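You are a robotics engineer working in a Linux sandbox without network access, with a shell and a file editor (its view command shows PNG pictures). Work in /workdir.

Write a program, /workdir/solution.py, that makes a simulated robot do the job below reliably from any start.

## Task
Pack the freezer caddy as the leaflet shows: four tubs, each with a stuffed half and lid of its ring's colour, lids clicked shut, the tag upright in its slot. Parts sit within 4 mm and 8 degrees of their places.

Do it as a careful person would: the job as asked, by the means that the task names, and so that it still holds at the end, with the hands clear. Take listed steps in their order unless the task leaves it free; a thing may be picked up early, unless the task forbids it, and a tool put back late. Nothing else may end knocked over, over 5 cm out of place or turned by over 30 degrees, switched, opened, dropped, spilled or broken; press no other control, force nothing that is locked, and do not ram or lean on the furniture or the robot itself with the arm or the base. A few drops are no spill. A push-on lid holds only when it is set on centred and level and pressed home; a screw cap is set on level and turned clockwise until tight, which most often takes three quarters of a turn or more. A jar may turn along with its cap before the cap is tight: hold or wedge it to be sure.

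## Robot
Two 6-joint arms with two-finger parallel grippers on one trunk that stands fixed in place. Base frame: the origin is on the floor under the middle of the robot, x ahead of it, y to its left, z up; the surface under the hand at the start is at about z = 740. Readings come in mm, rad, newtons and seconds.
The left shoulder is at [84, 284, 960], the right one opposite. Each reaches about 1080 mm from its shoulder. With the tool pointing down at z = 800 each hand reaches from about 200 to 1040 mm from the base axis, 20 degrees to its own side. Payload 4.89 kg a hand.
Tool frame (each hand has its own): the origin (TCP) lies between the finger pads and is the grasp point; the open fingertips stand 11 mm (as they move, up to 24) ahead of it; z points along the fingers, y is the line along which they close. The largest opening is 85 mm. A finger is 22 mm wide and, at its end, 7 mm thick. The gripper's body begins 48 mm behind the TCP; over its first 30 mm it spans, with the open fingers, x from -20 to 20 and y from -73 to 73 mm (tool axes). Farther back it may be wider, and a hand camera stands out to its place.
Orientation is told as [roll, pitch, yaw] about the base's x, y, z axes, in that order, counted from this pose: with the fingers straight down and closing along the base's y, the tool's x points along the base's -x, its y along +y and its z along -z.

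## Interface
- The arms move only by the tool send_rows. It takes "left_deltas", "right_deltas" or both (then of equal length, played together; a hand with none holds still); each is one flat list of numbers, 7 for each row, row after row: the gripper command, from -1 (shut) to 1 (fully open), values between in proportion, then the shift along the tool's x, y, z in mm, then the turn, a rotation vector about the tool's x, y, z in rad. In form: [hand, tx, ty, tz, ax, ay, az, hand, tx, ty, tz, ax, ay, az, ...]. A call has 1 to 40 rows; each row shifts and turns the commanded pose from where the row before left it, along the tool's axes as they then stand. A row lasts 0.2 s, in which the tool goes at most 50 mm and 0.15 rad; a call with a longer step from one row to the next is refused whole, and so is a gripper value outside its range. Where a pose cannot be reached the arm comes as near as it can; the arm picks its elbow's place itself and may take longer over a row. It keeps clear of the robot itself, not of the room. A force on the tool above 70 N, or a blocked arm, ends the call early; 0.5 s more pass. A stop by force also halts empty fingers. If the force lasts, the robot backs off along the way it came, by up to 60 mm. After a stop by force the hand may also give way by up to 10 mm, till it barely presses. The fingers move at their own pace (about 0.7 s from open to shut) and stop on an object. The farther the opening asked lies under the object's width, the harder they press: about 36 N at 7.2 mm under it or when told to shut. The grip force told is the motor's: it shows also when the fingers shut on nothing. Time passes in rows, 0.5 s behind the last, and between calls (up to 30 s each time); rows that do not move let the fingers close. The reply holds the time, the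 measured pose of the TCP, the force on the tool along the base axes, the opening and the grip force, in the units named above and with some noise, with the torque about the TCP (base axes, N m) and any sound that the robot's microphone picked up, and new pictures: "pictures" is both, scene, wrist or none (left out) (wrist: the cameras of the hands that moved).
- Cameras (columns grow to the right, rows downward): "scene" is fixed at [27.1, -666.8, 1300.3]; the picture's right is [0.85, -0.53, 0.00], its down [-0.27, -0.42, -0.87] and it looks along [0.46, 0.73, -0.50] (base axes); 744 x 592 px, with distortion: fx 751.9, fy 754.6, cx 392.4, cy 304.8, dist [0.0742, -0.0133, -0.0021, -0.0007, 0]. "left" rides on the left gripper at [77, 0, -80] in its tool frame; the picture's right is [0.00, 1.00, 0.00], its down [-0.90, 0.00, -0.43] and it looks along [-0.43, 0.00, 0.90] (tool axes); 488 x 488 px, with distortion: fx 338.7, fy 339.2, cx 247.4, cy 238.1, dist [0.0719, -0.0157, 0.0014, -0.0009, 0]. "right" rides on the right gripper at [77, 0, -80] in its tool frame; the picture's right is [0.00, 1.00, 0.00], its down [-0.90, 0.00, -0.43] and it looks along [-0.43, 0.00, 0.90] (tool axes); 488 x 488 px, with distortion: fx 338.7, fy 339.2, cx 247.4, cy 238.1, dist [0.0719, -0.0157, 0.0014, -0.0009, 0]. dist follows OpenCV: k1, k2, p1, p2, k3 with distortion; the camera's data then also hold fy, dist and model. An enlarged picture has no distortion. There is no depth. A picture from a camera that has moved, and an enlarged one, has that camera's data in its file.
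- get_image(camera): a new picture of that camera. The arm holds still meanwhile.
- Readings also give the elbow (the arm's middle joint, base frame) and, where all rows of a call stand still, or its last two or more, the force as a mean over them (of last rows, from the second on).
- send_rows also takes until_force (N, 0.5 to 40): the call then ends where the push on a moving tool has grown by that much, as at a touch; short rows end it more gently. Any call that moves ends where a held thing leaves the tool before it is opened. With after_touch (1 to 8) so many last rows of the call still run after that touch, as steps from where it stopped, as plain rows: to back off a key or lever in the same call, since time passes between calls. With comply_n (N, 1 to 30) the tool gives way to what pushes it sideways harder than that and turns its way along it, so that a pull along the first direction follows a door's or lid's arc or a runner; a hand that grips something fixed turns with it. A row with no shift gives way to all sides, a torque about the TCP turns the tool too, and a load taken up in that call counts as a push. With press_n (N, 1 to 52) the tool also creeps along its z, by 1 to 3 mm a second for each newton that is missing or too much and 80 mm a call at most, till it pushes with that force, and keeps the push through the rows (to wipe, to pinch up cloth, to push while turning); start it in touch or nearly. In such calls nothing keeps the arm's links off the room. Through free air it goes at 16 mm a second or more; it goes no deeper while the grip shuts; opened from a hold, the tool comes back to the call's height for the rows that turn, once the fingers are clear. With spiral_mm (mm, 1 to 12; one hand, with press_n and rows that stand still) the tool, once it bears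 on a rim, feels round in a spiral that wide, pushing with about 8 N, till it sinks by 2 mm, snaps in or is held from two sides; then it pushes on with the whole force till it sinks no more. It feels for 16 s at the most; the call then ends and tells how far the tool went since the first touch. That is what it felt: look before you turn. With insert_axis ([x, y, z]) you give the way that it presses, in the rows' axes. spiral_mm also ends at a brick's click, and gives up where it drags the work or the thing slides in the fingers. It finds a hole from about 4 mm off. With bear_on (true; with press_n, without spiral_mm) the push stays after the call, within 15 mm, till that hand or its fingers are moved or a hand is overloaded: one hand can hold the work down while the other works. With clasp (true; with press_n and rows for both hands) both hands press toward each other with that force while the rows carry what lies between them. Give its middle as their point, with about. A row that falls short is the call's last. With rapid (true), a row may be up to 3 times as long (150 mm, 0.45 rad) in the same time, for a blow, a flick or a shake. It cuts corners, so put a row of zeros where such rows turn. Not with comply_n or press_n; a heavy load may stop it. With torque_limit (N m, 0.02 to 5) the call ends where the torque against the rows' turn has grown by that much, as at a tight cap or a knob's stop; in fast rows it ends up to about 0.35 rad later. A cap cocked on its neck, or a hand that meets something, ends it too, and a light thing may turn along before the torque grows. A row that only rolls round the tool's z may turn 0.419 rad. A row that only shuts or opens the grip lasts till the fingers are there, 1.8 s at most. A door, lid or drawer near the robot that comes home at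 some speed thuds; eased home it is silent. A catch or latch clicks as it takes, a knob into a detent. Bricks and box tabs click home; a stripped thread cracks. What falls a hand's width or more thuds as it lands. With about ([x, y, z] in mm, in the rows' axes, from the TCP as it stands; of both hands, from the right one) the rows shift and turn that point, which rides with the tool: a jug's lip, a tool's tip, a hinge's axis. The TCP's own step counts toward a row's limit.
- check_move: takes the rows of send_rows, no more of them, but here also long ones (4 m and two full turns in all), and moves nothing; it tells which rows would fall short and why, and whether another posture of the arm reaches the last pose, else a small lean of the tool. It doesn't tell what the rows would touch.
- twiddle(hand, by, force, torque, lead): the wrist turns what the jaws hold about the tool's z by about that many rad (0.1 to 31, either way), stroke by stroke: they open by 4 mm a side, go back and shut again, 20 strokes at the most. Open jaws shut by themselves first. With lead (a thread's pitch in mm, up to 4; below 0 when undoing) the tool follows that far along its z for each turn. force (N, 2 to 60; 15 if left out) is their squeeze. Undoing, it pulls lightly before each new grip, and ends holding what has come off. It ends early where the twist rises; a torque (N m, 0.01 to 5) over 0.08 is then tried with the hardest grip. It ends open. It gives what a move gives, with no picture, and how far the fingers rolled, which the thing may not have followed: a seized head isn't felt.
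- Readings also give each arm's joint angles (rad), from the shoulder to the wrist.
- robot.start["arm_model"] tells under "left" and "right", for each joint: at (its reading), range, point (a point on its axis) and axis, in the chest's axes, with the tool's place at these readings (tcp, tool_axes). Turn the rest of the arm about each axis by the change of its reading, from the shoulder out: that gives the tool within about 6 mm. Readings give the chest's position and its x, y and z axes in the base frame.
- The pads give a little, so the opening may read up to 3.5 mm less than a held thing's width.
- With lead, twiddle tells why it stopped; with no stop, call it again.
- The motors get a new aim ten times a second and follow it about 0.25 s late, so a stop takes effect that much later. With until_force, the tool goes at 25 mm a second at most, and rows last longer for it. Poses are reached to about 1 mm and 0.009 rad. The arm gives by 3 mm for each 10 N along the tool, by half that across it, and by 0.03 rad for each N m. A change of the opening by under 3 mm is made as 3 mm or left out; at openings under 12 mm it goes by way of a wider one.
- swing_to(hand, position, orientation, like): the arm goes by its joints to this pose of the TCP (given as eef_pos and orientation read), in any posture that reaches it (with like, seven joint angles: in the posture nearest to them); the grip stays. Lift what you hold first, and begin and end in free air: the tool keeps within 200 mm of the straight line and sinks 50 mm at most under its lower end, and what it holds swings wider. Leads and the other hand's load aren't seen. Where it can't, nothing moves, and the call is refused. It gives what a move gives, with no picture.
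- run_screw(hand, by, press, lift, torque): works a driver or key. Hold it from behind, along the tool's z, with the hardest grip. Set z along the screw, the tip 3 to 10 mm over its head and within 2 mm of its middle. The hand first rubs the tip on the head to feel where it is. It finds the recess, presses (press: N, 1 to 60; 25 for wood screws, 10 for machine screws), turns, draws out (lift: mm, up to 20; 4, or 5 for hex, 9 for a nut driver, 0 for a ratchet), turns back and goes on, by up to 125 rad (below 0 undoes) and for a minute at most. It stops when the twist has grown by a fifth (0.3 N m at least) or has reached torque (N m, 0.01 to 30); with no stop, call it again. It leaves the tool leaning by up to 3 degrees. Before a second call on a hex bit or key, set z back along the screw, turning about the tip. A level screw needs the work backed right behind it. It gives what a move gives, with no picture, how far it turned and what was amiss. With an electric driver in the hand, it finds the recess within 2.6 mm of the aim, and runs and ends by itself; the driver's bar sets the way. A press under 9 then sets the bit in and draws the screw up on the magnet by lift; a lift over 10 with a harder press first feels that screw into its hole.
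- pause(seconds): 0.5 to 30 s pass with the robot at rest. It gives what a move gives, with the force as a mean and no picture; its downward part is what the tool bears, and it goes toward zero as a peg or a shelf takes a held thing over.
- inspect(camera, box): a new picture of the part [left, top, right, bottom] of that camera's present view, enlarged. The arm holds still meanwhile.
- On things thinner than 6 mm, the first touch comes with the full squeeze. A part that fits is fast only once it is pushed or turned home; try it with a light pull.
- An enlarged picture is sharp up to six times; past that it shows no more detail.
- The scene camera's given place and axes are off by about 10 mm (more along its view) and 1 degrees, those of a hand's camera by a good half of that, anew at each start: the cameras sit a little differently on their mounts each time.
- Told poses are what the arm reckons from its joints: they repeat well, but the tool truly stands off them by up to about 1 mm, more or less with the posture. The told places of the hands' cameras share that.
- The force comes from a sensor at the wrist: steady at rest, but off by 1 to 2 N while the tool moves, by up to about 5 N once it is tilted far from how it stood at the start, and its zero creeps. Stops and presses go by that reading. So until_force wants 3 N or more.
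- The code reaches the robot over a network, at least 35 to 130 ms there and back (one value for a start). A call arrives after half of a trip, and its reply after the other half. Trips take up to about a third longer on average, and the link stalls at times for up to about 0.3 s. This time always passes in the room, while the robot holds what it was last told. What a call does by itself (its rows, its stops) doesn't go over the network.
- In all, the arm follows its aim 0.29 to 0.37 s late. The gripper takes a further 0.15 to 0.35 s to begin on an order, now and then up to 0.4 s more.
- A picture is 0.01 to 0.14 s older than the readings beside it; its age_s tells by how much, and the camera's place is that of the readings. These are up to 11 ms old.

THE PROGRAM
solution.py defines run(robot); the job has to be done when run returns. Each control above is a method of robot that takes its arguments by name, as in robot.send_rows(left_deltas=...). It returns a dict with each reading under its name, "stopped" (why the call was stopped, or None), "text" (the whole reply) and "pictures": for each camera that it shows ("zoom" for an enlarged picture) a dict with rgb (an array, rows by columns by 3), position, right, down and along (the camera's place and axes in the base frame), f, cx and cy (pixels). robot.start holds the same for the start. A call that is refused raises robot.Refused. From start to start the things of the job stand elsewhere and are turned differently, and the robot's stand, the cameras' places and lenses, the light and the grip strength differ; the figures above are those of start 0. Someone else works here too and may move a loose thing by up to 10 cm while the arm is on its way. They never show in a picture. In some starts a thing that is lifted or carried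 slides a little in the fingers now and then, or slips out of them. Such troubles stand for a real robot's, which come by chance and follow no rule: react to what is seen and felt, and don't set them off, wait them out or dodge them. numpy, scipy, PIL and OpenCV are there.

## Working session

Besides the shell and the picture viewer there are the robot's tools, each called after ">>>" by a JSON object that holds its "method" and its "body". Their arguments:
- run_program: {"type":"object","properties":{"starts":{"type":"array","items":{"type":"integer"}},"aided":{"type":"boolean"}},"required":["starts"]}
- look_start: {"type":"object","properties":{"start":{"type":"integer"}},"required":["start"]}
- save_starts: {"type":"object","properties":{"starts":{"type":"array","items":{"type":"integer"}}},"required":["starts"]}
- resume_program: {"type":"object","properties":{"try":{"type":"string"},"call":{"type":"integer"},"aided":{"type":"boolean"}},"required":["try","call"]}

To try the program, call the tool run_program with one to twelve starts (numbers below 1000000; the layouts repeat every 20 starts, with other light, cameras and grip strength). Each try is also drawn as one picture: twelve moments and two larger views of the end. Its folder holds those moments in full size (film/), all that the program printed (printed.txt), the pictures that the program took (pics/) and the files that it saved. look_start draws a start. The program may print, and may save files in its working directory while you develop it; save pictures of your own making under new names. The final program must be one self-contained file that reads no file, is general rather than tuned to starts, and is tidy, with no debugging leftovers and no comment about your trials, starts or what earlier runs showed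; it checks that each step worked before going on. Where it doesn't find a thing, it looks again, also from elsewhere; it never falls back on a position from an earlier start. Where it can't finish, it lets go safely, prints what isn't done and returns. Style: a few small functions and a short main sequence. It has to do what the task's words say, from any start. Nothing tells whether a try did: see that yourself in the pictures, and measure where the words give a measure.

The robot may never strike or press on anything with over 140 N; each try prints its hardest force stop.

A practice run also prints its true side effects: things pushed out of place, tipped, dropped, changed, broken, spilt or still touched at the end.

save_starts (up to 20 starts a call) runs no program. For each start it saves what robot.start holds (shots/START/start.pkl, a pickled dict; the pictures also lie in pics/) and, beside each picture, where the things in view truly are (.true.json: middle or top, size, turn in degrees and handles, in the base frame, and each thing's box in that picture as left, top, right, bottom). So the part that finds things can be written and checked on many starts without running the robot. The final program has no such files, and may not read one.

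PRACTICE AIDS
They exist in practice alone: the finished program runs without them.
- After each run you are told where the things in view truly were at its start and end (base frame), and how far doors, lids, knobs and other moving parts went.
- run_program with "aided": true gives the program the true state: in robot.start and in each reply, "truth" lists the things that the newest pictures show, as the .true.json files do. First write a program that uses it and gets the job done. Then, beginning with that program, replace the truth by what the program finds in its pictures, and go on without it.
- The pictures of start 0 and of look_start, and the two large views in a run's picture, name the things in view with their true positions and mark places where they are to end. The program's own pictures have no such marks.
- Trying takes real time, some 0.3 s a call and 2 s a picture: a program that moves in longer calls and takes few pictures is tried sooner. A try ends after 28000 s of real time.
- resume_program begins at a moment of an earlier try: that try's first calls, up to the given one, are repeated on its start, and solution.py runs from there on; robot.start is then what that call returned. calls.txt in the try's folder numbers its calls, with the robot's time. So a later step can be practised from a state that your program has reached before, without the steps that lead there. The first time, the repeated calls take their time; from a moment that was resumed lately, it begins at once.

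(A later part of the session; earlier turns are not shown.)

>>> {"method": "run_program", "body": {"starts": [39,43,54,40,44,58]}}

```text
start 39: the program ran to its end; ended at 637 s after 490 calls; force stops 0; side effects: none; picture: runs/014_start39/film.png
truly, at the start (base frame, mm): freezer caddy middle [523.0, 37.0, 753.0], turned -90.0 degrees; freezer tub middle [555.0, 434.0, 770.0], turned 41.0 degrees; red stuffed half middle [333.0, 402.0, 763.0], turned 15.0 degrees; freezer tub middle [591.0, 264.0, 770.0], turned 125.0 degrees; orange stuffed half middle [372.0, -199.0, 763.0], turned -4.0 degrees; freezer tub middle [438.0, 398.0, 770.0], turned -83.0 degrees; orange stuffed half middle [351.0, 247.0, 763.0], turned -2.0 degrees; freezer tub middle [452.0, 275.0, 770.0], turned -83.0 degrees; red stuffed half middle [378.0, -347.0, 763.0], turned 7.0 degrees; freezer tag middle [379.0, -273.0, 772.0], turned 2.0 degrees; red tub lid middle [597.0, -203.0, 759.0], turned -88.0 degrees; orange tub lid middle [477.0, -207.0, 759.0], turned -88.0 degrees; orange tub lid middle [481.0, -331.0, 759.0], turned -88.0 degrees; red tub lid middle [601.0, -326.0, 759.0], turned -88.0 degrees; freezer leaflet middle [785.0, 81.0, 873.0], turned -91.0 degrees; blue tub tray middle [457.0, 338.0, 746.0], turned -83.0 degrees
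truly, at the end (base frame, mm): freezer caddy middle [523.0, 37.0, 753.0], turned -90.0 degrees; freezer tub middle [592.0, -18.0, 771.0], turned 40.0 degrees; red stuffed half middle [594.0, 92.0, 768.0], turned -91.0 degrees; freezer tub middle [483.0, -18.0, 771.0], turned 123.0 degrees; orange stuffed half middle [482.0, 92.0, 768.0], turned 89.0 degrees; freezer tub middle [593.0, 92.0, 771.0], turned -83.0 degrees; orange stuffed half middle [592.0, -18.0, 768.0], turned -94.0 degrees; freezer tub middle [482.0, 92.0, 771.0], turned -87.0 degrees; red stuffed half middle [484.0, -18.0, 768.0], turned 89.0 degrees; freezer tag middle [413.0, 39.0, 776.0], turned 90.0 degrees; red tub lid middle [593.0, 92.0, 805.0], turned -85.0 degrees; orange tub lid middle [482.0, 92.0, 805.0], turned -87.0 degrees; orange tub lid middle [592.0, -18.0, 805.0], turned -88.0 degrees; red tub lid middle [483.0, -18.0, 805.0], turned -88.0 degrees
Missed the tub; looking again.
Missed the tub; looking again.
The tub is not in its place yet; trying again.
The half is not in its place yet; trying again.
Missed the lid; looking again.
The lid is not in its place yet; trying again.
The caddy is packed.

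start 43: the program ran to its end; ended at 685 s after 509 calls; force stops 0; side effects: none; picture: runs/014_start43/film.png
truly, at the start (base frame, mm): freezer caddy middle [604.0, 124.0, 753.0], turned 94.0 degrees; freezer tub middle [650.0, 509.0, 770.0], turned -81.0 degrees; red stuffed half middle [427.0, 489.0, 763.0], turned 17.0 degrees; freezer tub middle [670.0, 387.0, 770.0], turned -81.0 degrees; orange stuffed half middle [471.0, -114.0, 763.0], turned -1.0 degrees; freezer tub middle [532.0, 490.0, 770.0], turned -81.0 degrees; orange stuffed half middle [452.0, 335.0, 763.0], turned 0.0 degrees; freezer tub middle [552.0, 367.0, 770.0], turned -81.0 degrees; red stuffed half middle [483.0, -261.0, 763.0], turned 10.0 degrees; freezer tag middle [481.0, -187.0, 772.0], turned 5.0 degrees; red tub lid middle [695.0, -106.0, 759.0], turned -85.0 degrees; orange tub lid middle [575.0, -117.0, 759.0], turned -85.0 degrees; orange tub lid middle [586.0, -240.0, 759.0], turned -85.0 degrees; red tub lid middle [706.0, -230.0, 759.0], turned -85.0 degrees; grey lid tray middle [593.0, -177.0, 749.0], turned -85.0 degrees; blue tub tray middle [554.0, 431.0, 746.0], turned -81.0 degrees
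truly, at the end (base frame, mm): freezer caddy middle [604.0, 124.0, 753.0], turned 94.0 degrees; freezer tub middle [648.0, 70.0, 771.0], turned -66.0 degrees; freezer tub middle [641.0, 181.0, 771.0], turned -79.0 degrees; freezer tub middle [541.0, 64.0, 771.0], turned -65.0 degrees; orange stuffed half middle [532.0, 172.0, 768.0], turned -85.0 degrees; freezer tub middle [532.0, 173.0, 771.0], turned -82.0 degrees; freezer tag middle [714.0, 133.0, 776.0], turned 94.0 degrees; red tub lid middle [541.0, 64.0, 805.0], turned -85.0 degrees; orange tub lid middle [532.0, 173.0, 805.0], turned -85.0 degrees; orange tub lid middle [648.0, 70.0, 805.0], turned -84.0 degrees; red tub lid middle [641.0, 181.0, 805.0], turned -84.0 degrees; grey lid tray middle [593.0, -177.0, 749.0], turned -85.0 degrees; blue tub tray middle [554.0, 431.0, 746.0], turned -81.0 degrees
The tag is not in its place yet; trying again.
The tub is not in its place yet; trying again.
Missed the tub; looking again.
Missed the tub; looking again.
The half is not in its place yet; trying again.
Missed the lid; looking again.
The lid is not in its place yet; trying again.
The caddy is packed.

start 54: the program ran to its end; ended at 718 s after 538 calls; force stops 0; side effects: none; picture: runs/014_start54/film.png
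truly, at the start (base frame, mm): freezer caddy middle [559.0, 61.0, 753.0], turned 80.0 degrees; freezer tub middle [662.0, 424.0, 770.0], turned -89.0 degrees; red stuffed half middle [438.0, 437.0, 763.0], turned 9.0 degrees; freezer tub middle [679.0, 272.0, 770.0], turned -177.0 degrees; orange stuffed half middle [481.0, -160.0, 763.0], turned -5.0 degrees; freezer tub middle [542.0, 422.0, 770.0], turned -89.0 degrees; orange stuffed half middle [440.0, 281.0, 763.0], turned -8.0 degrees; freezer tub middle [544.0, 298.0, 770.0], turned -89.0 degrees; red stuffed half middle [468.0, -340.0, 763.0], turned -161.0 degrees; freezer tag middle [486.0, -234.0, 772.0], turned 1.0 degrees; red tub lid middle [705.0, -168.0, 759.0], turned -89.0 degrees; orange tub lid middle [585.0, -171.0, 759.0], turned -89.0 degrees; orange tub lid middle [587.0, -295.0, 759.0], turned -89.0 degrees; red tub lid middle [707.0, -292.0, 759.0], turned -89.0 degrees; blue tub tray middle [555.0, 360.0, 746.0], turned -89.0 degrees; grey lid tray middle [598.0, -232.0, 749.0], turned -89.0 degrees
truly, at the end (base frame, mm): freezer caddy middle [560.0, 61.0, 753.0], turned 80.0 degrees; freezer tub middle [503.0, 125.0, 771.0], turned -86.0 degrees; freezer tub middle [610.0, 108.0, 771.0], turned -172.0 degrees; freezer tub middle [483.0, 18.0, 771.0], turned -63.0 degrees; freezer tub middle [590.0, -1.0, 771.0], turned -90.0 degrees; freezer tag middle [669.0, 41.0, 776.0], turned 80.0 degrees; red tub lid middle [610.0, 108.0, 805.0], turned -89.0 degrees; orange tub lid middle [503.0, 125.0, 805.0], turned -89.0 degrees; orange tub lid middle [590.0, -1.0, 805.0], turned -88.0 degrees; red tub lid middle [483.0, 19.0, 806.0], turned -89.0 degrees; blue tub tray middle [555.0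, 360.0, 746.0], turned -89.0 degrees
The tag is not in its place yet; trying again.
Missed the tub; looking again.
The tub is not in its place yet; trying again.
The half is not in its place yet; trying again.
The lid is not in its place yet; trying again.
The place for the lid is not where it was; looking again.
The place for the lid is not where it was; looking again.
The place for the lid is not where it was; looking again.
Leaving the lid (well 1): its place is not to be seen.
Missed the lid; looking again.
Leaving the lid (well 1): no loose lid is to be seen.
Not done: the lid (well 1).

start 40: the program ran to its end; ended at 659 s after 503 calls; force stops 0; side effects: none; picture: runs/014_start40/film.png
truly, at the start (base frame, mm): freezer caddy middle [489.0, 126.0, 753.0], turned 93.0 degrees; freezer tub middle [592.0, 522.0, 770.0], turned -120.0 degrees; red stuffed half middle [356.0, 530.0, 763.0], turned 3.0 degrees; freezer tub middle [585.0, 370.0, 770.0], turned 160.0 degrees; orange stuffed half middle [378.0, -106.0, 763.0], turned -4.0 degrees; freezer tub middle [458.0, 506.0, 770.0], turned -95.0 degrees; orange stuffed half middle [343.0, 375.0, 763.0], turned -14.0 degrees; freezer tub middle [448.0, 382.0, 770.0], turned -95.0 degrees; red stuffed half middle [364.0, -260.0, 763.0], turned 72.0 degrees; freezer tag middle [385.0, -180.0, 772.0], turned 2.0 degrees; red tub lid middle [602.0, -109.0, 759.0], turned -88.0 degrees; orange tub lid middle [482.0, -114.0, 759.0], turned -88.0 degrees; orange tub lid middle [487.0, -238.0, 759.0], turned -88.0 degrees; red tub lid middle [607.0, -233.0, 759.0], turned -88.0 degrees; grey lid tray middle [497.0, -175.0, 749.0], turned -88.0 degrees; freezer leaflet middle [799.0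, 143.0, 873.0], turned -91.0 degrees
truly, at the end (base frame, mm): freezer caddy middle [489.0, 126.0, 753.0], turned 93.0 degrees; freezer tub middle [419.0, 178.0, 771.0], turned -116.0 degrees; freezer tub middle [528.0, 183.0, 771.0], turned 160.0 degrees; freezer tub middle [531.0, 72.0, 771.0], turned -91.0 degrees; orange stuffed half middle [420.0, 177.0, 768.0], turned -88.0 degrees; freezer tub middle [424.0, 67.0, 771.0], turned -96.0 degrees; freezer tag middle [601.0, 131.0, 776.0], turned 92.0 degrees; red tub lid middle [528.0, 183.0, 805.0], turned -87.0 degrees; orange tub lid middle [531.0, 72.0, 805.0], turned -87.0 degrees; orange tub lid middle [419.0, 178.0, 805.0], turned -88.0 degrees; red tub lid middle [424.0, 67.0, 805.0], turned -88.0 degrees; blue tub tray middle [465.0, 443.0, 746.0], turned -95.0 degrees; grey lid tray middle [497.0, -175.0, 749.0], turned -88.0 degrees
The tag is not in its place yet; trying again.
Missed the tub; looking again.
The tub is not in its place yet; trying again.
Missed the half; looking again.
The half is not in its place yet; trying again.
Missed the lid; looking again.
The lid is not in its place yet; trying again.
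The caddy is packed.

start 44: the program ran to its end; ended at 707 s after 507 calls; force stops 0; side effects: none; picture: runs/014_start44/film.png
truly, at the start (base frame, mm): freezer caddy middle [454.0, 24.0, 753.0], turned -86.0 degrees; freezer tub middle [512.0, 400.0, 770.0], turned -83.0 degrees; red stuffed half middle [287.0, 391.0, 763.0], turned 15.0 degrees; freezer tub middle [526.0, 277.0, 770.0], turned -83.0 degrees; orange stuffed half middle [325.0, -202.0, 763.0], turned -2.0 degrees; freezer tub middle [392.0, 386.0, 770.0], turned -83.0 degrees; orange stuffed half middle [305.0, 236.0, 763.0], turned -2.0 degrees; freezer tub middle [406.0, 263.0, 770.0], turned -83.0 degrees; red stuffed half middle [312.0, -328.0, 763.0], turned 171.0 degrees; freezer tag middle [334.0, -276.0, 772.0], turned 4.0 degrees; red tub lid middle [550.0, -201.0, 759.0], turned -86.0 degrees; orange tub lid middle [430.0, -208.0, 759.0], turned -86.0 degrees; orange tub lid middle [438.0, -332.0, 759.0], turned -86.0 degrees; red tub lid middle [558.0, -324.0, 759.0], turned -86.0 degrees; blue tub tray middle [411.0, 326.0, 746.0], turned -83.0 degrees; freezer leaflet middle [744.0, 76.0, 873.0], turned -84.0 degrees
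truly, at the end (base frame, mm): freezer caddy middle [454.0, 24.0, 753.0], turned -86.0 degrees; freezer tub middle [420.0, -34.0, 771.0], turned -86.0 degrees; freezer tub middle [411.0, 75.0, 771.0], turned -69.0 degrees; freezer tub middle [518.0, 83.0, 771.0], turned -82.0 degrees; freezer tub middle [527.0, -26.0, 771.0], turned -88.0 degrees; freezer tag middle [343.0, 16.0, 776.0], turned 94.0 degrees; red tub lid middle [420.0, -34.0, 806.0], turned -87.0 degrees; orange tub lid middle [527.0, -26.0, 805.0], turned -87.0 degrees; orange tub lid middle [411.0, 75.0, 805.0], turned -87.0 degrees; red tub lid middle [518.0, 83.0, 805.0], turned -86.0 degrees
The tub is not in its place yet; trying again.
Missed the tub; looking again.
The half is not in its place yet; trying again.
Missed the lid; looking again.
The lid is not in its place yet; trying again.
The place for the lid is not where it was; looking again.
Leaving the lid (well 4): the caddy is not to be seen.
Leaving the lid (well 4): no loose lid is to be seen.
Not done: the lid (well 4).

start 58: the program ran to its end; ended at 627 s after 506 calls; force stops 0; side effects: none; picture: runs/014_start58/film.png
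truly, at the start (base frame, mm): freezer caddy middle [418.0, 55.0, 753.0], turned -92.0 degrees; freezer tub middle [537.0, 414.0, 770.0], turned -95.0 degrees; red stuffed half middle [315.0, 451.0, 763.0], turned 3.0 degrees; freezer tub middle [525.0, 291.0, 770.0], turned -95.0 degrees; orange stuffed half middle [325.0, -215.0, 763.0], turned -3.0 degrees; freezer tub middle [417.0, 425.0, 770.0], turned -95.0 degrees; orange stuffed half middle [300.0, 296.0, 763.0], turned -14.0 degrees; freezer tub middle [406.0, 302.0, 770.0], turned -95.0 degrees; red stuffed half middle [332.0, -363.0, 763.0], turned 8.0 degrees; freezer tag middle [332.0, -289.0, 772.0], turned 3.0 degrees; red tub lid middle [549.0, -216.0, 759.0], turned -87.0 degrees; orange tub lid middle [429.0, -222.0, 759.0], turned -87.0 degrees; orange tub lid middle [435.0, -346.0, 759.0], turned -87.0 degrees; red tub lid middle [555.0, -340.0, 759.0], turned -87.0 degrees; grey lid tray middle [444.0, -283.0, 749.0], turned -87.0 degrees; blue tub tray middle [423.0, 362.0, 746.0], turned -95.0 degrees
truly, at the end (base frame, mm): freezer caddy middle [418.0, 55.0, 753.0], turned -92.0 degrees; freezer tub middle [377.0, 2.0, 771.0], turned -97.0 degrees; red stuffed half middle [487.0, 110.0, 768.0], turned 90.0 degrees; freezer tub middle [485.0, -2.0, 771.0], turned -96.0 degrees; orange stuffed half middle [485.0, -2.0, 768.0], turned 88.0 degrees; freezer tub middle [382.0, 112.0, 771.0], turned -92.0 degrees; orange stuffed half middle [382.0, 111.0, 768.0], turned -90.0 degrees; freezer tub middle [487.0, 109.0, 771.0], turned -63.0 degrees; freezer tag middle [307.0, 59.0, 776.0], turned 89.0 degrees; red tub lid middle [377.0, 2.0, 805.0], turned -87.0 degrees; orange tub lid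 middle [485.0, -2.0, 805.0], turned -87.0 degrees; orange tub lid middle [382.0, 112.0, 805.0], turned -86.0 degrees; red tub lid middle [487.0, 109.0, 805.0], turned -84.0 degrees; grey lid tray middle [444.0, -283.0, 749.0], turned -87.0 degrees; blue tub tray middle [423.0, 362.0, 746.0], turned -95.0 degrees
The tag is not in its place yet; trying again.
Missed the tub; looking again.
The tub is not in its place yet; trying again.
The half is not in its place yet; trying again.
Missed the lid; looking again.
The lid is not in its place yet; trying again.
The caddy is packed.
```

```bash
cd /workdir && for s in 54 44; do n=$(grep -n "INJECT nopress" runs/014_start$s/log.txt | cut -d: -f1); sed -n "$((n-5)),$((n+42))p" runs/014_start$s/log.txt | grep -v "rise<" | cut -c1-150; echo; done
```

```text
r 471.9 line_up<deliver [484.6, 17.4, 847.2] [0.0, 0.0, 0.007] e [0.7, -0.3, -0.3] F [0.6, 0.5, 0.2] op 24.2 36.9 
r 473.1 line_up<deliver [483.3, 17.1, 848.2] [0.009, 0.0, -0.002] e [-0.6, -0.6, 0.7] F [0.7, 0.7, 0.0] op 24.2 36.9 
r 474.2 line_up<deliver [484.2, 18.1, 847.1] [-0.005, -0.002, -0.002] e [0.3, 0.4, -0.4] F [0.8, 0.4, -0.4] op 24.2 36.6 
    FIT 86 line_up<deliver lid [483.7, 17.5, 820.3] 79.7 d [0.6, 0.0, -0.5] 0.0 q 0.73
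r 476.2 lower<set_in [484.1, 18.2, 827.3] [-0.004, -0.002, -0.002] e [-0.1, 0.1, 10.2] F [0.7, 0.6, 1.9] op 24.2 36.5 ['stopped in row 7 (right hand):
>>> INJECT nopress lid
r 477.8 grip<let_go [484.1, 18.1, 827.3] [-0.004, -0.002, -0.002] e [0.0, -0.1, 0.0] F [0.7, -0.2, 0.2] op 45.6 0.0 ['heard: snap']
r 479.5 let_go<deliver [484.0, 18.3, 851.8] [-0.004, -0.002, -0.002] e [-0.1, 0.2, -0.5] F [0.4, 0.6, -0.2] op 45.6 0.1 
r 483.1 look_over<examine [492.0, 19.5, 905.0] [-0.004, -0.002, -0.002] e [0.2, 0.3, 0.0] F [0.5, 0.0, 0.2] op 45.6 0.0 
    FIT 87 examine<examine lid [484.3, 17.8, 798.8] 79.7 d [2.5, -1.4, 0.0] 0.0 q 0.73
>>> The lid is not in its place yet; trying again.
r 484.4 pick<pick [484.0, 17.6, 891.0] [0.004, 0.009, 0.007] e [-0.3, -0.2, 0.0] F [0.4, 0.3, 0.4] op 45.6 0.0 
    FIT 88 pick<pick lid [484.1, 18.0, 798.8] 79.7 d [-0.2, 0.2, 0.0] 0.0 q 0.82
r 485.6 pick<pick [484.0, 17.5, 861.0] [-0.003, -0.003, -0.004] e [-0.1, -0.5, 0.0] F [0.7, 0.1, 0.6] op 45.6 0.1 
r 488.1 lower<pick [484.7, 17.7, 826.0] [-0.003, -0.003, -0.004] e [0.7, 0.2, 0.0] F [0.4, 0.7, 0.4] op 45.6 0.0 
    FIT 89 pick<pick lid [484.6, 17.3, 798.8] 79.7 d [0.5, -0.8, 0.0] 0.0 q 0.69
r 489.9 grip<pick [484.8, 17.7, 826.3] [-0.003, -0.003, -0.004] e [0.1, 0.0, 0.3] F [0.7, 1.0, 0.9] op 24.2 36.9 
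r 492.1 pick<pick [484.3, 17.5, 890.8] [-0.003, -0.003, -0.004] e [-0.5, -0.2, -0.5] F [0.5, 0.1, -1.0] op 24.2 36.7 
r 494.5 look_over<aim [536.7, 19.2, 905.2] [0.005, -0.002, -0.004] e [-0.1, 0.0, 0.2] F [0.2, 0.4, -1.0] op 24.2 37.1 
    FIT 90 aim<deliver tub [485.8, 20.3, 796.2] 79.7 d [4.0, 1.1, 0.0] 0.0 q 0.29
>>> The place for the lid is not where it was; looking again.
r 496.3 find_caddy<aim [504.3, 63.8, 1069.5] [-0.003, 0.002, 0.005] e [-0.4, 0.2, -0.5] F [1.0, 0.3, -1.2] op 24.2 37.4 
    FIT 91 find_caddy<aim caddy [439.0, 82.5, 766.2] 79.8 d [1.3, 0.9, 0.2] -0.2 q 0.41
    FIT 91 find_caddy<aim caddy [545.5, 63.4, 765.4] 79.8 d [-0.3, 1.7, 10.4] -0.2 q 0.31
    FIT 91 find_caddy<aim caddy [545.3, 63.3, 766.3] 79.8 d [-0.4, -0.3, -10.7] -0.2 q 0.31
r 500.1 find_caddy<aim [399.1, 82.2, 1069.9] [0.005, -0.002, -0.003] e [0.1, -0.3, -0.1] F [1.0, 0.2, -0.8] op 24.2 37.3 
r 504.0 find_caddy<aim [449.9, 0.3, 1070.8] [-0.002, -0.004, -0.003] e [-0.1, 0.3, 0.8] F [0.6, 0.8, -1.0] op 24.2 36.5 
r 508.2 find_caddy<aim [448.5, 199.8, 1069.0] [-0.004, 0.005, 0.005] e [-1.5, -0.2, -1.0] F [0.1, 0.1, -1.2] op 24.2 36.8 
    FIT 94 find_caddy<aim caddy [545.8, 61.7, 764.5] 79.7 d [1.5, -1.6, -1.5] -0.3 q 0.41
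    FIT 94 find_caddy<aim caddy [545.9, 61.6, 763.9] 79.8 d [-2.4, 4.4, 8.9] -0.2 q 0.41
    FIT 94 find_caddy<aim caddy [545.8, 61.8, 764.8] 79.6 d [3.4, -5.5, -12.2] -0.4 q 0.41
r 512.4 find_caddy<aim [506.4, 61.6, 1070.7] [0.002, -0.002, -0.002] e [0.6, -0.2, 0.7] F [0.4, 1.0, -0.9] op 24.2 36.7 
    FIT 95 find_caddy<aim caddy [544.8, 63.0, 765.0] 79.7 d [-0.5, -0.5, -1.0] -0.3 q 0.33
    FIT 95 find_caddy<aim caddy [544.8, 62.9, 765.1] 79.7 d [-0.4, 1.4, 10.1] -0.3 q 0.33
    FIT 95 find_caddy<aim caddy [544.7, 63.0, 765.8] 79.8 d [1.5, -0.6, -11.2] -0.2 q 0.33
r 516.6 look_over<aim [536.5, 18.9, 904.4] [0.002, 0.004, 0.006] e [-0.3, 0.4, -0.6] F [0.0, 0.4, -0.7] op 24.2 36.9 
    FIT 96 aim<deliver tub [482.3, 12.0, 796.2] 79.7 d [0.5, -6.5, 0.0] 0.0 q 0.31
>>> The place for the lid is not where it was; looking again.
r 518.4 find_caddy<aim [504.5, 63.6, 1070.1] [0.002, 0.003, -0.004] e [-0.3, 0.6, 0.1] F [0.5, 0.1, -1.3] op 24.2 36.7 
    FIT 97 find_caddy<aim caddy [545.1, 62.8, 766.0] 79.7 d [1.2, -0.3, -0.0] -0.3 q 0.31
    FIT 97 find_caddy<aim caddy [545.1, 62.7, 765.6] 79.7 d [-0.8, 1.6, 10.6] -0.3 q 0.31
    FIT 97 find_caddy<aim caddy [545.1, 62.7, 767.2] 79.7 d [-0.8, -0.3, -9.8] -0.3 q 0.31
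r 522.5 look_over<aim [537.4, 17.6, 905.2] [-0.003, -0.004, -0.004] e [0.3, -0.7, 0.2] F [0.3, 0.1, -1.0] op 24.2 37.0 
    FIT 98 aim<deliver tub [479.9, 11.4, 796.2] 79.7 d [-2.2, -6.9, 0.0] -0.0 q 0.28
>>> The place for the lid is not where it was; looking again.

r 597.7 line_up<deliver [419.3, -34.8, 880.3] [0.0, 0.0, -0.002] e [0.0, 0.1, 0.3] F [0.1, 0.0, -0.8] op 23.9 43.0 
r 598.9 line_up<deliver [419.8, -35.7, 848.0] [0.0, 0.0, 0.007] e [0.5, -0.8, 0.0] F [-0.3, 0.1, -0.4] op 23.9 42.9 
r 600.1 line_up<deliver [419.8, -34.6, 848.1] [0.0, 0.0, -0.002] e [0.5, 0.3, 0.1] F [-0.2, 0.1, -0.9] op 23.9 42.6 
    FIT 103 line_up<deliver lid [419.5, -34.1, 821.5] 274.3 d [0.2, 0.7, 0.7] -0.0 q 0.61
r 602.4 lower<set_in [419.4, -34.2, 827.2] [0.0, 0.0, -0.002] e [-0.4, 0.4, 9.1] F [-0.1, 0.1, 0.9] op 23.9 42.8 ['stopped in row 7 (right hand): the 
>>> INJECT nopress lid
r 603.9 grip<let_go [419.4, -34.2, 827.2] [0.0, 0.0, -0.002] e [0.0, 0.0, 0.0] F [-0.2, 0.3, -0.4] op 45.2 0.0 ['heard: snap']
r 605.9 let_go<deliver [419.1, -34.4, 852.1] [0.0, 0.0, -0.002] e [-0.3, -0.2, -0.1] F [-0.2, 0.4, -0.9] op 45.2 0.1 
r 609.6 look_over<examine [427.7, -33.6, 905.1] [0.0, 0.0, -0.002] e [0.0, 0.2, 0.1] F [-0.4, 0.3, -0.8] op 45.2 0.0 
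    FIT 104 examine<examine lid [420.4, -34.1, 798.8] 274.3 d [2.7, -0.3, 0.0] -0.0 q 0.93
>>> The lid is not in its place yet; trying again.
r 611.1 pick<pick [420.3, -34.2, 890.7] [0.0, 0.0, -0.002] e [-0.1, -0.1, -0.3] F [-0.1, 0.2, -0.5] op 45.2 0.0 
    FIT 105 pick<pick lid [420.5, -34.2, 798.8] 274.3 d [0.1, -0.1, 0.0] 0.0 q 0.91
r 612.4 pick<pick [420.4, -34.2, 861.1] [0.0, 0.0, 0.007] e [-0.1, 0.0, 0.1] F [0.0, 0.1, -0.3] op 45.2 0.0 
r 615.0 lower<pick [420.5, -34.4, 825.9] [0.0, 0.0, 0.007] e [0.1, -0.2, -0.1] F [-0.1, 0.1, -0.5] op 45.2 0.1 
    FIT 106 pick<pick lid [420.5, -34.6, 798.8] 274.3 d [0.1, -0.4, 0.0] -0.0 q 0.57
r 617.3 grip<pick [420.4, -34.3, 826.0] [0.0, 0.0, 0.007] e [-0.1, 0.1, 0.1] F [-0.4, 0.1, 0.1] op 23.9 42.6 
r 619.5 pick<pick [420.9, -34.3, 890.6] [0.0, 0.0, 0.007] e [0.5, 0.0, -0.4] F [0.0, 0.4, -1.8] op 23.9 42.7 
r 622.1 look_over<aim [472.0, -33.9, 905.5] [0.0, 0.0, -0.002] e [-0.7, -0.1, 0.5] F [-0.4, 0.2, -1.7] op 23.9 42.9 
    FIT 107 aim<deliver tub [412.1, -39.4, 796.2] 274.3 d [-5.6, -5.5, 0.0] 0.0 q 0.35
>>> The place for the lid is not where it was; looking again.
r 624.2 find_caddy<aim [428.1, 25.0, 1069.8] [0.0, 0.0, -0.002] e [0.7, -0.1, -0.2] F [-0.4, 0.1, -2.1] op 23.9 42.7 
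    FIT 108 find_caddy<aim caddy [472.9, 20.2, 768.7] 88.8 d [-1.9, 1.3, 2.7] 1.3 q 0.22
    FIT 108 find_caddy<aim caddy [473.5, 19.6, 769.1] -0.9 d [0.7, -3.3, -7.9] -0.9 q 0.21
r 628.0 find_caddy<aim [449.6, 0.0, 1070.1] [0.0, 0.0, -0.002] e [-0.4, 0.0, 0.1] F [-0.5, 0.5, -1.5] op 23.9 43.0 
    FIT 109 find_caddy<aim caddy [468.2, 24.7, 765.5] 5.1 d [-0.3, -1.0, -0.5] 0.1 q 0.3
    FIT 109 find_caddy<aim caddy [469.0, 24.2, 771.6] 3.8 d [-1.4, 0.5, -5.4] 1.3 q 0.24
r 632.5 find_caddy<aim [449.0, 200.2, 1069.5] [0.0, 0.0, -0.002] e [-1.0, 0.2, -0.5] F [0.0, 0.0, -1.4] op 23.9 43.2 
    FIT 110 find_caddy<aim caddy [468.3, 24.4, 765.4] 4.0 d [0.4, -1.2, -0.6] -1.0 q 0.29
r 637.7 find_caddy<aim [452.3, -200.6, 1070.7] [0.0, 0.0, 0.007] e [2.3, -0.6, 0.7] F [0.1, 0.5, -1.8] op 23.9 43.1 
    FIT 111 find_caddy<aim caddy [467.8, 24.8, 765.3] 4.1 d [1.0, 0.3, -0.7] -0.9 q 0.59
    FIT 111 find_caddy<aim caddy [467.9, 25.0, 765.0] 4.1 d [-1.0, -5.6, 10.0] -0.9 q 0.59
    FIT 111 find_caddy<aim caddy [467.8, 24.5, 765.9] 3.9 d [2.9, 4.0, -11.1] -1.1 q 0.58
r 642.4 find_caddy<aim [428.7, 25.8, 1070.3] [0.002, 0.0, -0.002] e [0.9, 1.0, 0.3] F [0.0, 0.0, -1.8] op 23.9 43.0 
    FIT 112 find_caddy<aim caddy [473.4, 20.3, 769.2] 88.5 d [-2.0, 0.8, 3.2] 1.0 q 0.22
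    FIT 112 find_caddy<aim caddy [473.9, 19.6, 769.7] -1.0 d [2.5, -1.9, -7.3] -1.0 q 0.21
r 647.0 find_caddy<aim [650.2, -1.0, 1069.5] [0.0, 0.0, -0.002] e [0.2, -1.0, -0.5] F [-0.3, 0.3, -1.8] op 23.9 42.9 
r 652.0 find_caddy<aim [329.8, -0.2, 1070.2] [0.0, 0.0, -0.002] e [-0.2, -0.2, 0.2] F [0.2, 0.1, -1.7] op 23.9 42.3 
r 656.5 put_back<fill [420.7, -34.4, 905.7] [0.0, 0.0, -0.002] e [0.2, -0.2, 0.7] F [-0.5, 0.1, -1.5] op 23.9 42.9 
r 657.7 put_back<fill [420.5, -34.2, 871.5] [0.0, 0.0, -0.002] e [0.0, 0.0, 0.5] F [0.5, 0.3, -1.9] op 23.9 42.4 
r 660.7 lower<put_back [421.1, -33.9, 826.1] [0.0, 0.0, -0.002] e [0.6, 0.3, 10.1] F [-0.2, 0.4, 0.4] op 23.9 42.8 ['stopped in row 12 (right hand): t
r 662.3 grip<let_go [421.1, -33.9, 826.1] [0.0, -0.002, 0.007] e [0.0, 0.0, 0.0] F [0.0, 0.4, -0.3] op 45.2 0.1 
r 664.1 let_go<put_back [420.6, -34.0, 850.8] [0.0, -0.002, 0.007] e [-0.5, -0.1, -0.3] F [-0.2, 0.3, -0.9] op 45.2 0.0 
>>> Leaving the lid (well 4): the caddy is not to be seen.
```

```bash
cd /workdir && wc -l main.py && sed -n 1,380p main.py
```

```text
723 main.py
"""Pack the freezer caddy: the tag, four tubs, four stuffed halves, four lids.

Things are found in the hand cameras' pictures by matching outlines of known size. Units are mm,
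rad and N. A pose is (x, y, z, yaw) of a thing's top outline in the base frame.
"""
from dataclasses import dataclass

import cv2
import numpy as np
from scipy.optimize import least_squares
from scipy.spatial.transform import Rotation

UP = np.array([0.0, 0.0, 1.0])
FINGERS_DOWN = Rotation.from_matrix(np.diag([-1.0, 1.0, -1.0]))
PLATE_Z = 766.0     # top of the caddy
CARRY_Z = 905.0     # at this height a held thing clears all that lies on the table
LOOKOUT_Z = 1120.0  # at this height the hand also clears the leaflet

# Places on the caddy, from the middle of its four rings.
WELLS = {'well 1': (-55, 54), 'well 2': (55, 54), 'well 3': (-55, -54), 'well 4': (55, -54)}
PLACES = {'slot': (0, -125), **WELLS}

# Where a hand stands to look: for the caddy in the base frame, else from the caddy's middle.
CADDY_LOOKOUTS = [(450, 0), (450, 200), (450, -200), (650, 0), (330, 0)]
TRAY_LOOKOUTS = [(-80, 330), (40, 270), (-160, 400), (-100, 150)]
CALIBRATION_VIEWS = [(-20, -90, 1000, 0), (-20, 90, 1000, 0), (0, 25, 950, -1.5),
                     (-20, 0, 900, 0), (0, -25, 950, 1.5)]


class Trouble(Exception):
    """A step cannot go on."""


def turned(points, yaw):
    """Points (x, y, ...) turned about the vertical."""
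    out = np.array(points, float)
    x, y = out[..., 0].copy(), out[..., 1].copy()
    out[..., 0] = np.cos(yaw) * x - np.sin(yaw) * y
    out[..., 1] = np.sin(yaw) * x + np.cos(yaw) * y
    return out


def nearest_turn(yaw, wanted, period=np.pi):
    """Of all turns alike to yaw, the one nearest to the wanted one."""
    return yaw + period * np.round((wanted - yaw) / period)


def apart(a, b):
    """Distance in plan."""
    return np.hypot(a[0] - b[0], a[1] - b[1])


def lattice(xs, ys, z=0.0):
    """A level grid of points, indexed by x, then y."""
    return np.stack(np.meshgrid(xs, ys, z, indexing='ij'), -1)[:, :, 0]


# ---------------------------------------------------------------------------------------- seeing

class View:
    """A hand camera's picture; mount corrects the camera's told place and axes."""

    def __init__(self, picture, mount):
        self.picture = picture
        self.rgb = cv2.GaussianBlur(picture['rgb'].astype(np.float32), (0, 0), 0.7)
        red, green, blue = np.moveaxis(self.rgb, -1, 0)
        self.warmth = (red - blue) / (red + green + blue + 20)
        self.light = np.log(red + green + 20)
        self.set_mount(mount)

    def set_mount(self, mount):
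        told = self.picture
        axes = Rotation.from_matrix(np.array([told['right'], told['down'], told['along']]).T)
        self.position = told['position'] + axes.apply(mount[:3])
        self.axes = (axes * Rotation.from_rotvec(mount[3:])).as_matrix()

    def sample(self, image, points):
        """The image's values at a grid of base-frame points; NaN outside the picture."""
        lens = self.picture
        k1, k2, p1, p2, _ = lens['dist']
        local = (points - self.position) @ self.axes
        x, y = local[..., 0] / local[..., 2], local[..., 1] / local[..., 2]
        r2 = np.minimum(x * x + y * y, 2)
        radial = 1 + k1 * r2 + k2 * r2 * r2
        u = lens['f'] * (x * radial + 2 * p1 * x * y + p2 * (r2 + 2 * x * x)) + lens['cx']
        v = lens['fy'] * (y * radial + p1 * (r2 + 2 * y * y) + 2 * p2 * x * y) + lens['cy']
        return cv2.remap(image, u.astype(np.float32), v.astype(np.float32), cv2.INTER_LINEAR,
                         borderValue=(np.nan,) * 4)


def oval(a, b, z=0.0, power=2.0, count=60, centre=(0, 0), hole=False):
    """Edge points (x, y, z, normal x, normal y) of an oval; normals point out of the material."""
    angle = np.linspace(0, 2 * np.pi, count, endpoint=False)
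    normals = np.c_[np.cos(angle), np.sin(angle)]
    dual = power / (power - 1)
    share = np.abs(normals * (a, b)) ** dual
    xy = np.sign(normals) * (a, b) * (share / share.sum(1, keepdims=True)) ** (1 / power)
    return np.c_[xy + centre, np.full(count, z), -normals if hole else normals]


def band(inner, outer, **options):
    """Edge points of a flat ring."""
    return np.r_[oval(outer, outer, **options), oval(inner, inner, hole=True, **options)]


def bar(length, width):
    """Edge points of a thin strip along x."""
    sides = [(x, side * width / 2, 0, 0, side) for side in (-1, 1)
             for x in np.linspace(-0.47, 0.47, 24) * length]
    ends = [(end * length / 2, y, 0, end, 0) for end in (-1, 1)
            for y in np.linspace(-0.2, 0.2, 12) * width]
    return np.array(sides + ends)


class Shape:
    """An outline within which a picture's channel is higher, by about contrast, than without.

    levels: its edge points at one or more heights; turns: the yaws that look different;
    facing: edges that face the camera by more than this slope merge with a wall and are left out.
    """

    def __init__(self, levels, channel, contrast, turns=(0.0,), facing=np.inf):
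        self.levels = np.array(levels)
        self.channel, self.contrast, self.turns, self.facing = channel, contrast, turns, facing

    def outline(self, view, pose):
        """The edge points that the camera sees outermost, and their normals."""
        points = turned(self.levels[..., :3], pose[3]) + pose[:3]
        normals = turned(np.pad(self.levels[0, :, 3:], ((0, 0), (0, 1))), pose[3])
        rays = points - view.position
        slopes = (rays * normals).sum(-1) / -rays[..., 2]
        clear = slopes[0] > -self.facing
        return points[slopes.argmax(0), np.arange(len(normals))][clear], normals[clear]

    def step(self, view, points, across):
        """The channel's drop across points, as a share of the expected contrast."""
        image = getattr(view, self.channel)
        drop = view.sample(image, points - across) - view.sample(image, points + across)
        return drop / self.contrast

    def match(self, view, pose, shifts):
        """For each shift of the pose, how well the picture shows the outline there (0 to 1)."""
        points, normals = self.outline(view, pose)
        step = np.clip(self.step(view, points + shifts[:, None], 1.4 * normals), -1, 1)
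        return np.nansum(step, 1) / np.maximum(np.isfinite(step).sum(1), len(points) / 3)

    def edges(self, view, pose, reach):
        """The outline's points that have an edge within reach, their normals, the edges' offsets."""
        points, normals = self.outline(view, pose)
        offsets = np.arange(-reach, reach + 0.01, 0.2)
        lines = points[:, None] + normals[:, None] * offsets[:, None]
        step = np.nan_to_num(self.step(view, lines, normals[:, None]))
        best = step.argmax(1)
        seen = (step.max(1) > 0.4) & (best > 0) & (best < len(offsets) - 1)
        return points[seen], normals[seen], offsets[best[seen]]

    def fit(self, view, pose, reach=6, depth=0):
        """The best pose within reach in plan and depth in height of the given one, and its match."""
        pose = np.array(pose, float)
        steps, sight = np.linspace(-reach, reach, min(2 * reach + 1, 41)), pose[:3] - view.position
        shifts = np.concatenate([lattice(steps, steps).reshape(-1, 3) + sight / sight[2] * rise
                                 for rise in np.linspace(-depth, depth, 5 if depth else 1)])
        merit = self.match(view, pose, shifts) - 0.003 * np.linalg.norm(shifts, axis=1)
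        pose[:3] += shifts[merit.argmax()]
        for span in (4, 3, 1.6):
            points, normals, offsets = self.edges(view, pose, span)
            rays, arms = points - view.position, points - pose[:3]
            rise = (rays * normals).sum(1) / -rays[:, 2] * (depth > 0)
            spin = arms[:, 0] * normals[:, 1] - arms[:, 1] * normals[:, 0]
            effect, change = np.c_[normals[:, :2], rise, spin], np.zeros(4)
            for scale in (span / 2, span / 4, 0.5, 0.5):
                weighted = effect.T / (1 + ((effect @ change - offsets) / scale) ** 2)
                damping = np.diag([0.05, 0.05, 0.05, 5])
                change = np.linalg.solve(weighted @ effect + damping, weighted @ offsets)
            pose += change
        return pose, self.match(view, pose, np.zeros((1, 3)))[0]

    def search(self, view, z, least, half=300, cell=1.5):
        """Rough poses, best first, at which the outline shows at height z below the camera."""
        marks = self.levels[0, ::2]
        size, pad = int(2 * half / cell), int(np.hypot(*marks[:, :2].T).max() / cell) + 4
        axis = (np.arange(size + 2 * pad) - pad) * cell - half
        grid = lattice(view.position[0] + 140 + axis, view.position[1] + axis, z)
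        plan = view.sample(getattr(view, self.channel), grid) / self.contrast

        def shifted(point):
            i, j = np.rint(point / cell).astype(int) + pad
            return plan[i:i + size, j:j + size]

        scores = np.zeros((len(self.turns), size, size), np.float32)
        for score, yaw in zip(scores, self.turns):
            for point, across in zip(turned(marks[:, :2], yaw), 2 * turned(marks[:, 3:], yaw)):
                step = shifted(point - across) - shifted(point + across)
                score += np.nan_to_num(np.clip(step, -1, 1)) / len(marks)
        best, poses = scores.max(0), []
        while best.max() > least:
            i, j = np.unravel_index(best.argmax(), best.shape)
            poses.append(np.r_[grid[i + pad, j + pad], self.turns[scores[:, i, j].argmax()]])
            cv2.circle(best, (int(j), int(i)), int(40 / cell), 0, -1)
        return poses


RING = Shape([band(46.8, 52.2)], 'warmth', 0.2)
RINGS = Shape([np.concatenate([band(46.8, 52.2, count=24, centre=xy) for xy in WELLS.values()])],
              'warmth', 0.2, np.radians(np.arange(0, 90, 2.5)))


def colour_of(view, shape, pose):
    """'red' or 'orange', from just inside the outline."""
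    points, normals = shape.outline(view, pose)
    red, green, blue = np.nanmedian(view.sample(view.rgb, (points - 2 * normals)[None])[0], 0)
    return 'orange' if green - blue > 0.25 * (red - blue) else 'red'


def stands_free(view, pose):
    """Whether the same ground lies on both sides of a strip, unlike at a tray's edge."""
    flanks = lattice(np.linspace(-30, 30, 13), (-18, 18))
    left, right = np.median(view.sample(view.warmth, pose[:3] + turned(flanks, pose[3])), 0)
    return abs(left - right) < 0.1


def spot_caddy(view):
    """The pose of the four rings, or None; its height takes up the camera's error along its view."""
    fits = [RINGS.fit(view, pose, 4, depth=4) for z in PLATE_Z + np.array([0, -11, 11])
            for pose in RINGS.search(view, z, 0.22, cell=2)[:1]]
    pose, score = max(fits, key=lambda fit: fit[1], default=(None, 0))
    return pose if score > 0.3 else None


def slot_turn(view, pose):
    """Of the four yaws that fit the rings, the one that has the white tab around the slot."""
    tab = lattice(np.linspace(-40, 40, 17), PLACES['slot'][1] + np.array([-9, -6, 5, 7]))
    yaws = pose[3] + np.arange(4) * np.pi / 2
    light = [np.median(np.nan_to_num(view.sample(view.light, pose[:3] + turned(tab, yaw))))
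             for yaw in yaws]
    return yaws[np.argmax(light)]


def fit_mount(views, caddy):
    """The camera's mount, the caddy's pose and the misfit, from several views of the rings."""
    mount = np.zeros(6)
    for reach in (30, 8, 3):
        sightings, scores = [], []
        for view in views:
            view.set_mount(mount)
            pose, score = RINGS.fit(view, caddy, reach, depth=reach / 2)
            points, normals, offsets = RINGS.edges(view, pose, 2)
            rays = (points + normals * offsets[:, None] - view.position) @ view.axes
            sightings.append((rays, turned(points - pose[:3], -pose[3]), turned(normals, -pose[3])))
            scores.append(score)
        if max(scores) < 0.3:
            break

        def misses(x):
            out = []
            for view, (rays, marks, normals), blur in zip(views, sightings, x[9:]):
                view.set_mount(x[:6])
                rays = rays @ view.axes.T
                hits = view.position + rays * (PLATE_Z - view.position[2]) / rays[:, 2:]
                hits = turned(hits - (x[6], x[7], PLATE_Z), -x[8])
                out.append(((hits - marks) * normals).sum(1) - blur)
            return np.concatenate(out)

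        guess = np.r_[mount, caddy[[0, 1, 3]], np.zeros(len(views))]
        best = least_squares(misses, guess, loss='soft_l1', f_scale=0.5, x_scale='jac')
        mount, caddy = best.x[:6], np.array([best.x[6], best.x[7], PLATE_Z, best.x[8]])
    return mount, caddy, best.fun.std() if min(scores) > 0.3 else np.inf


# ----------------------------------------------------------------------------------------- parts

@dataclass(eq=False)
class Part:
    name: str
    shape: Shape
    least: float     # match from which it counts as found on a tray
    sure: float      # and in its place
    tray_z: float    # height of its outline where it is supplied
    seat_z: float    # and in its place
    grip_z: float    # height of the TCP over the outline
    clear: float     # height over its seat at which it is lined up
    wide: float      # opening to take it from a tray
    narrow: float    # opening within the caddy
    shut: float      # opening asked to hold it
    held: tuple      # range of the opening while it is held
    touch: float     # force that ends a move down
    sag: float       # how far it may have slid down in the fingers
    slack: float     # how far off it may seem to lie from between the fingers
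    wall: float = 0  # a tub is pinched by its wall, this far from its axis
    lean: float = 0  # with the hand leaning as the wall does

    def hand(self, pose, yaw, side):
        """Position and angles of the hand that holds the part at pose, on the given side."""
        position = pose[:3] + turned((0, side * self.wall, self.grip_z), yaw)
        return position, np.array([-side * self.lean, 0, yaw])


TAG = Part('tag', Shape([bar(70, 3)], 'light', 0.6, np.radians(np.arange(-90, 90, 4)), 0.15),
           least=0.55, sure=0.7, tray_z=800, seat_z=804, grip_z=1, clear=32,
           wide=25, narrow=20, shut=0, held=(1.5, 6), touch=7, sag=11, slack=10)
TUB = Part('tub', Shape([band(43.5, 46.5, count=48)], 'light', 0.06),
           least=0.65, sure=0.45, tray_z=795.2, seat_z=796.2, grip_z=4.8, clear=33,
           wide=24, narrow=16, shut=0, held=(1.8, 9), touch=5, sag=9, slack=5, wall=44, lean=0.095)
HALF = Part('half', Shape([np.r_[oval(31.6, 25.3, power=2.4), oval(26.8, 20.8, power=2.3, hole=True)]],
                          'warmth', 0.15, np.radians(np.arange(-90, 90, 15)), 0.2),
            least=0.45, sure=0.5, tray_z=773, seat_z=778, grip_z=13, clear=55,
            wide=66, narrow=53, shut=49, held=(48, 55), touch=3, sag=4, slack=3)
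LID = Part('lid', Shape([oval(50.2, 50.2, z, count=72) for z in (0, -7.5)], 'warmth', 0.15),
           least=0.62, sure=0.42, tray_z=752.8, seat_z=798.8, grip_z=27.2, clear=22,
           wide=50, narrow=45, shut=0, held=(20, 27), touch=4, sag=4, slack=5)


def spot_parts(view, part, colour=None):
    """Poses of the parts of one kind, and colour if given, that a lookout's picture shows."""
    poses = part.shape.search(view, part.tray_z, part.least)
    return [part.shape.fit(view, pose, 2)[0] for pose in poses
            if (colour is None or colour_of(view, part.shape, pose) == colour)
            and (part is not TAG or stands_free(view, pose))]


def roomy_turn(tub, side, others):
    """The hand's yaw that leaves the finger outside a tub room from the things around it."""
    def room(yaw):
        finger = tub[:2] + turned((0, side * 70), yaw)
        gaps = [apart(finger, other) - 47 for other in others if apart(tub, other) > 30]
        return min(gaps + [18]) - 3 * abs(yaw)
    return max(np.linspace(-1.5, 1.5, 13), key=room)


# ---------------------------------------------------------------------------------------- moving

class Arm:
    """One arm with its gripper and camera. Every move starts from the measured pose."""

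    def __init__(self, robot, name, side):
        self.robot, self.name, self.side = robot, name, side
        self.reply, self.width = robot.start, 85
        self.mount = np.zeros(6)
        self.caddy = None  # each arm reckons a little differently, so each has its own

    def read(self, what):
        return np.array(self.reply[f'{self.name}_{what}'])

    @property
    def position(self):
        return self.read('eef_pos')

    def rows(self, position, angles, step):
        """Rows along a straight line to a pose, and a still one to settle."""
        way, was = position - self.position, self.read('orientation')
        count = int(max(np.linalg.norm(way) / step, np.linalg.norm(angles - was) / 0.13)) + 1
        frames = Rotation.from_euler('xyz', np.linspace(was, angles, count + 1)) * FINGERS_DOWN
        back = frames[:-1].inv()
        rows = np.zeros((count + 1, 7))
        rows[:, 0] = self.width / 42.5 - 1
        rows[:-1, 1:] = np.c_[back.apply(way / count), (back * frames[1:]).as_rotvec()]
        return {f'{self.name}_deltas': rows.ravel().tolist()}

    def play(self, position, angles, step=45, **options):
        """Make one move; tell whether a touch ended it."""
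        self.reply = self.robot.send_rows(**self.rows(position, angles, step), **options)
        stop = self.reply['stopped']
        touched = bool(stop) and 'left the tool' not in stop
        if touched and 'until_force' not in options:
            raise Trouble(stop)
        return touched

    def go(self, position, angles=(0, 0, 0), within=5.0):
        """Move through free air, correcting what is left over; tell whether it got about there."""
        position, angles = np.array(position, float), np.array(angles, float)
        for _ in range(4):
            self.play(position, angles)
            miss = np.linalg.norm((self.position - position) * (1, 1, 0.4))
            if miss < within:
                break
        return miss < within + 2

    def shift(self, height, step=45, **options):
        """Move straight up or down."""
        return self.play(self.position + height * UP, self.read('orientation'), step, **options)
```

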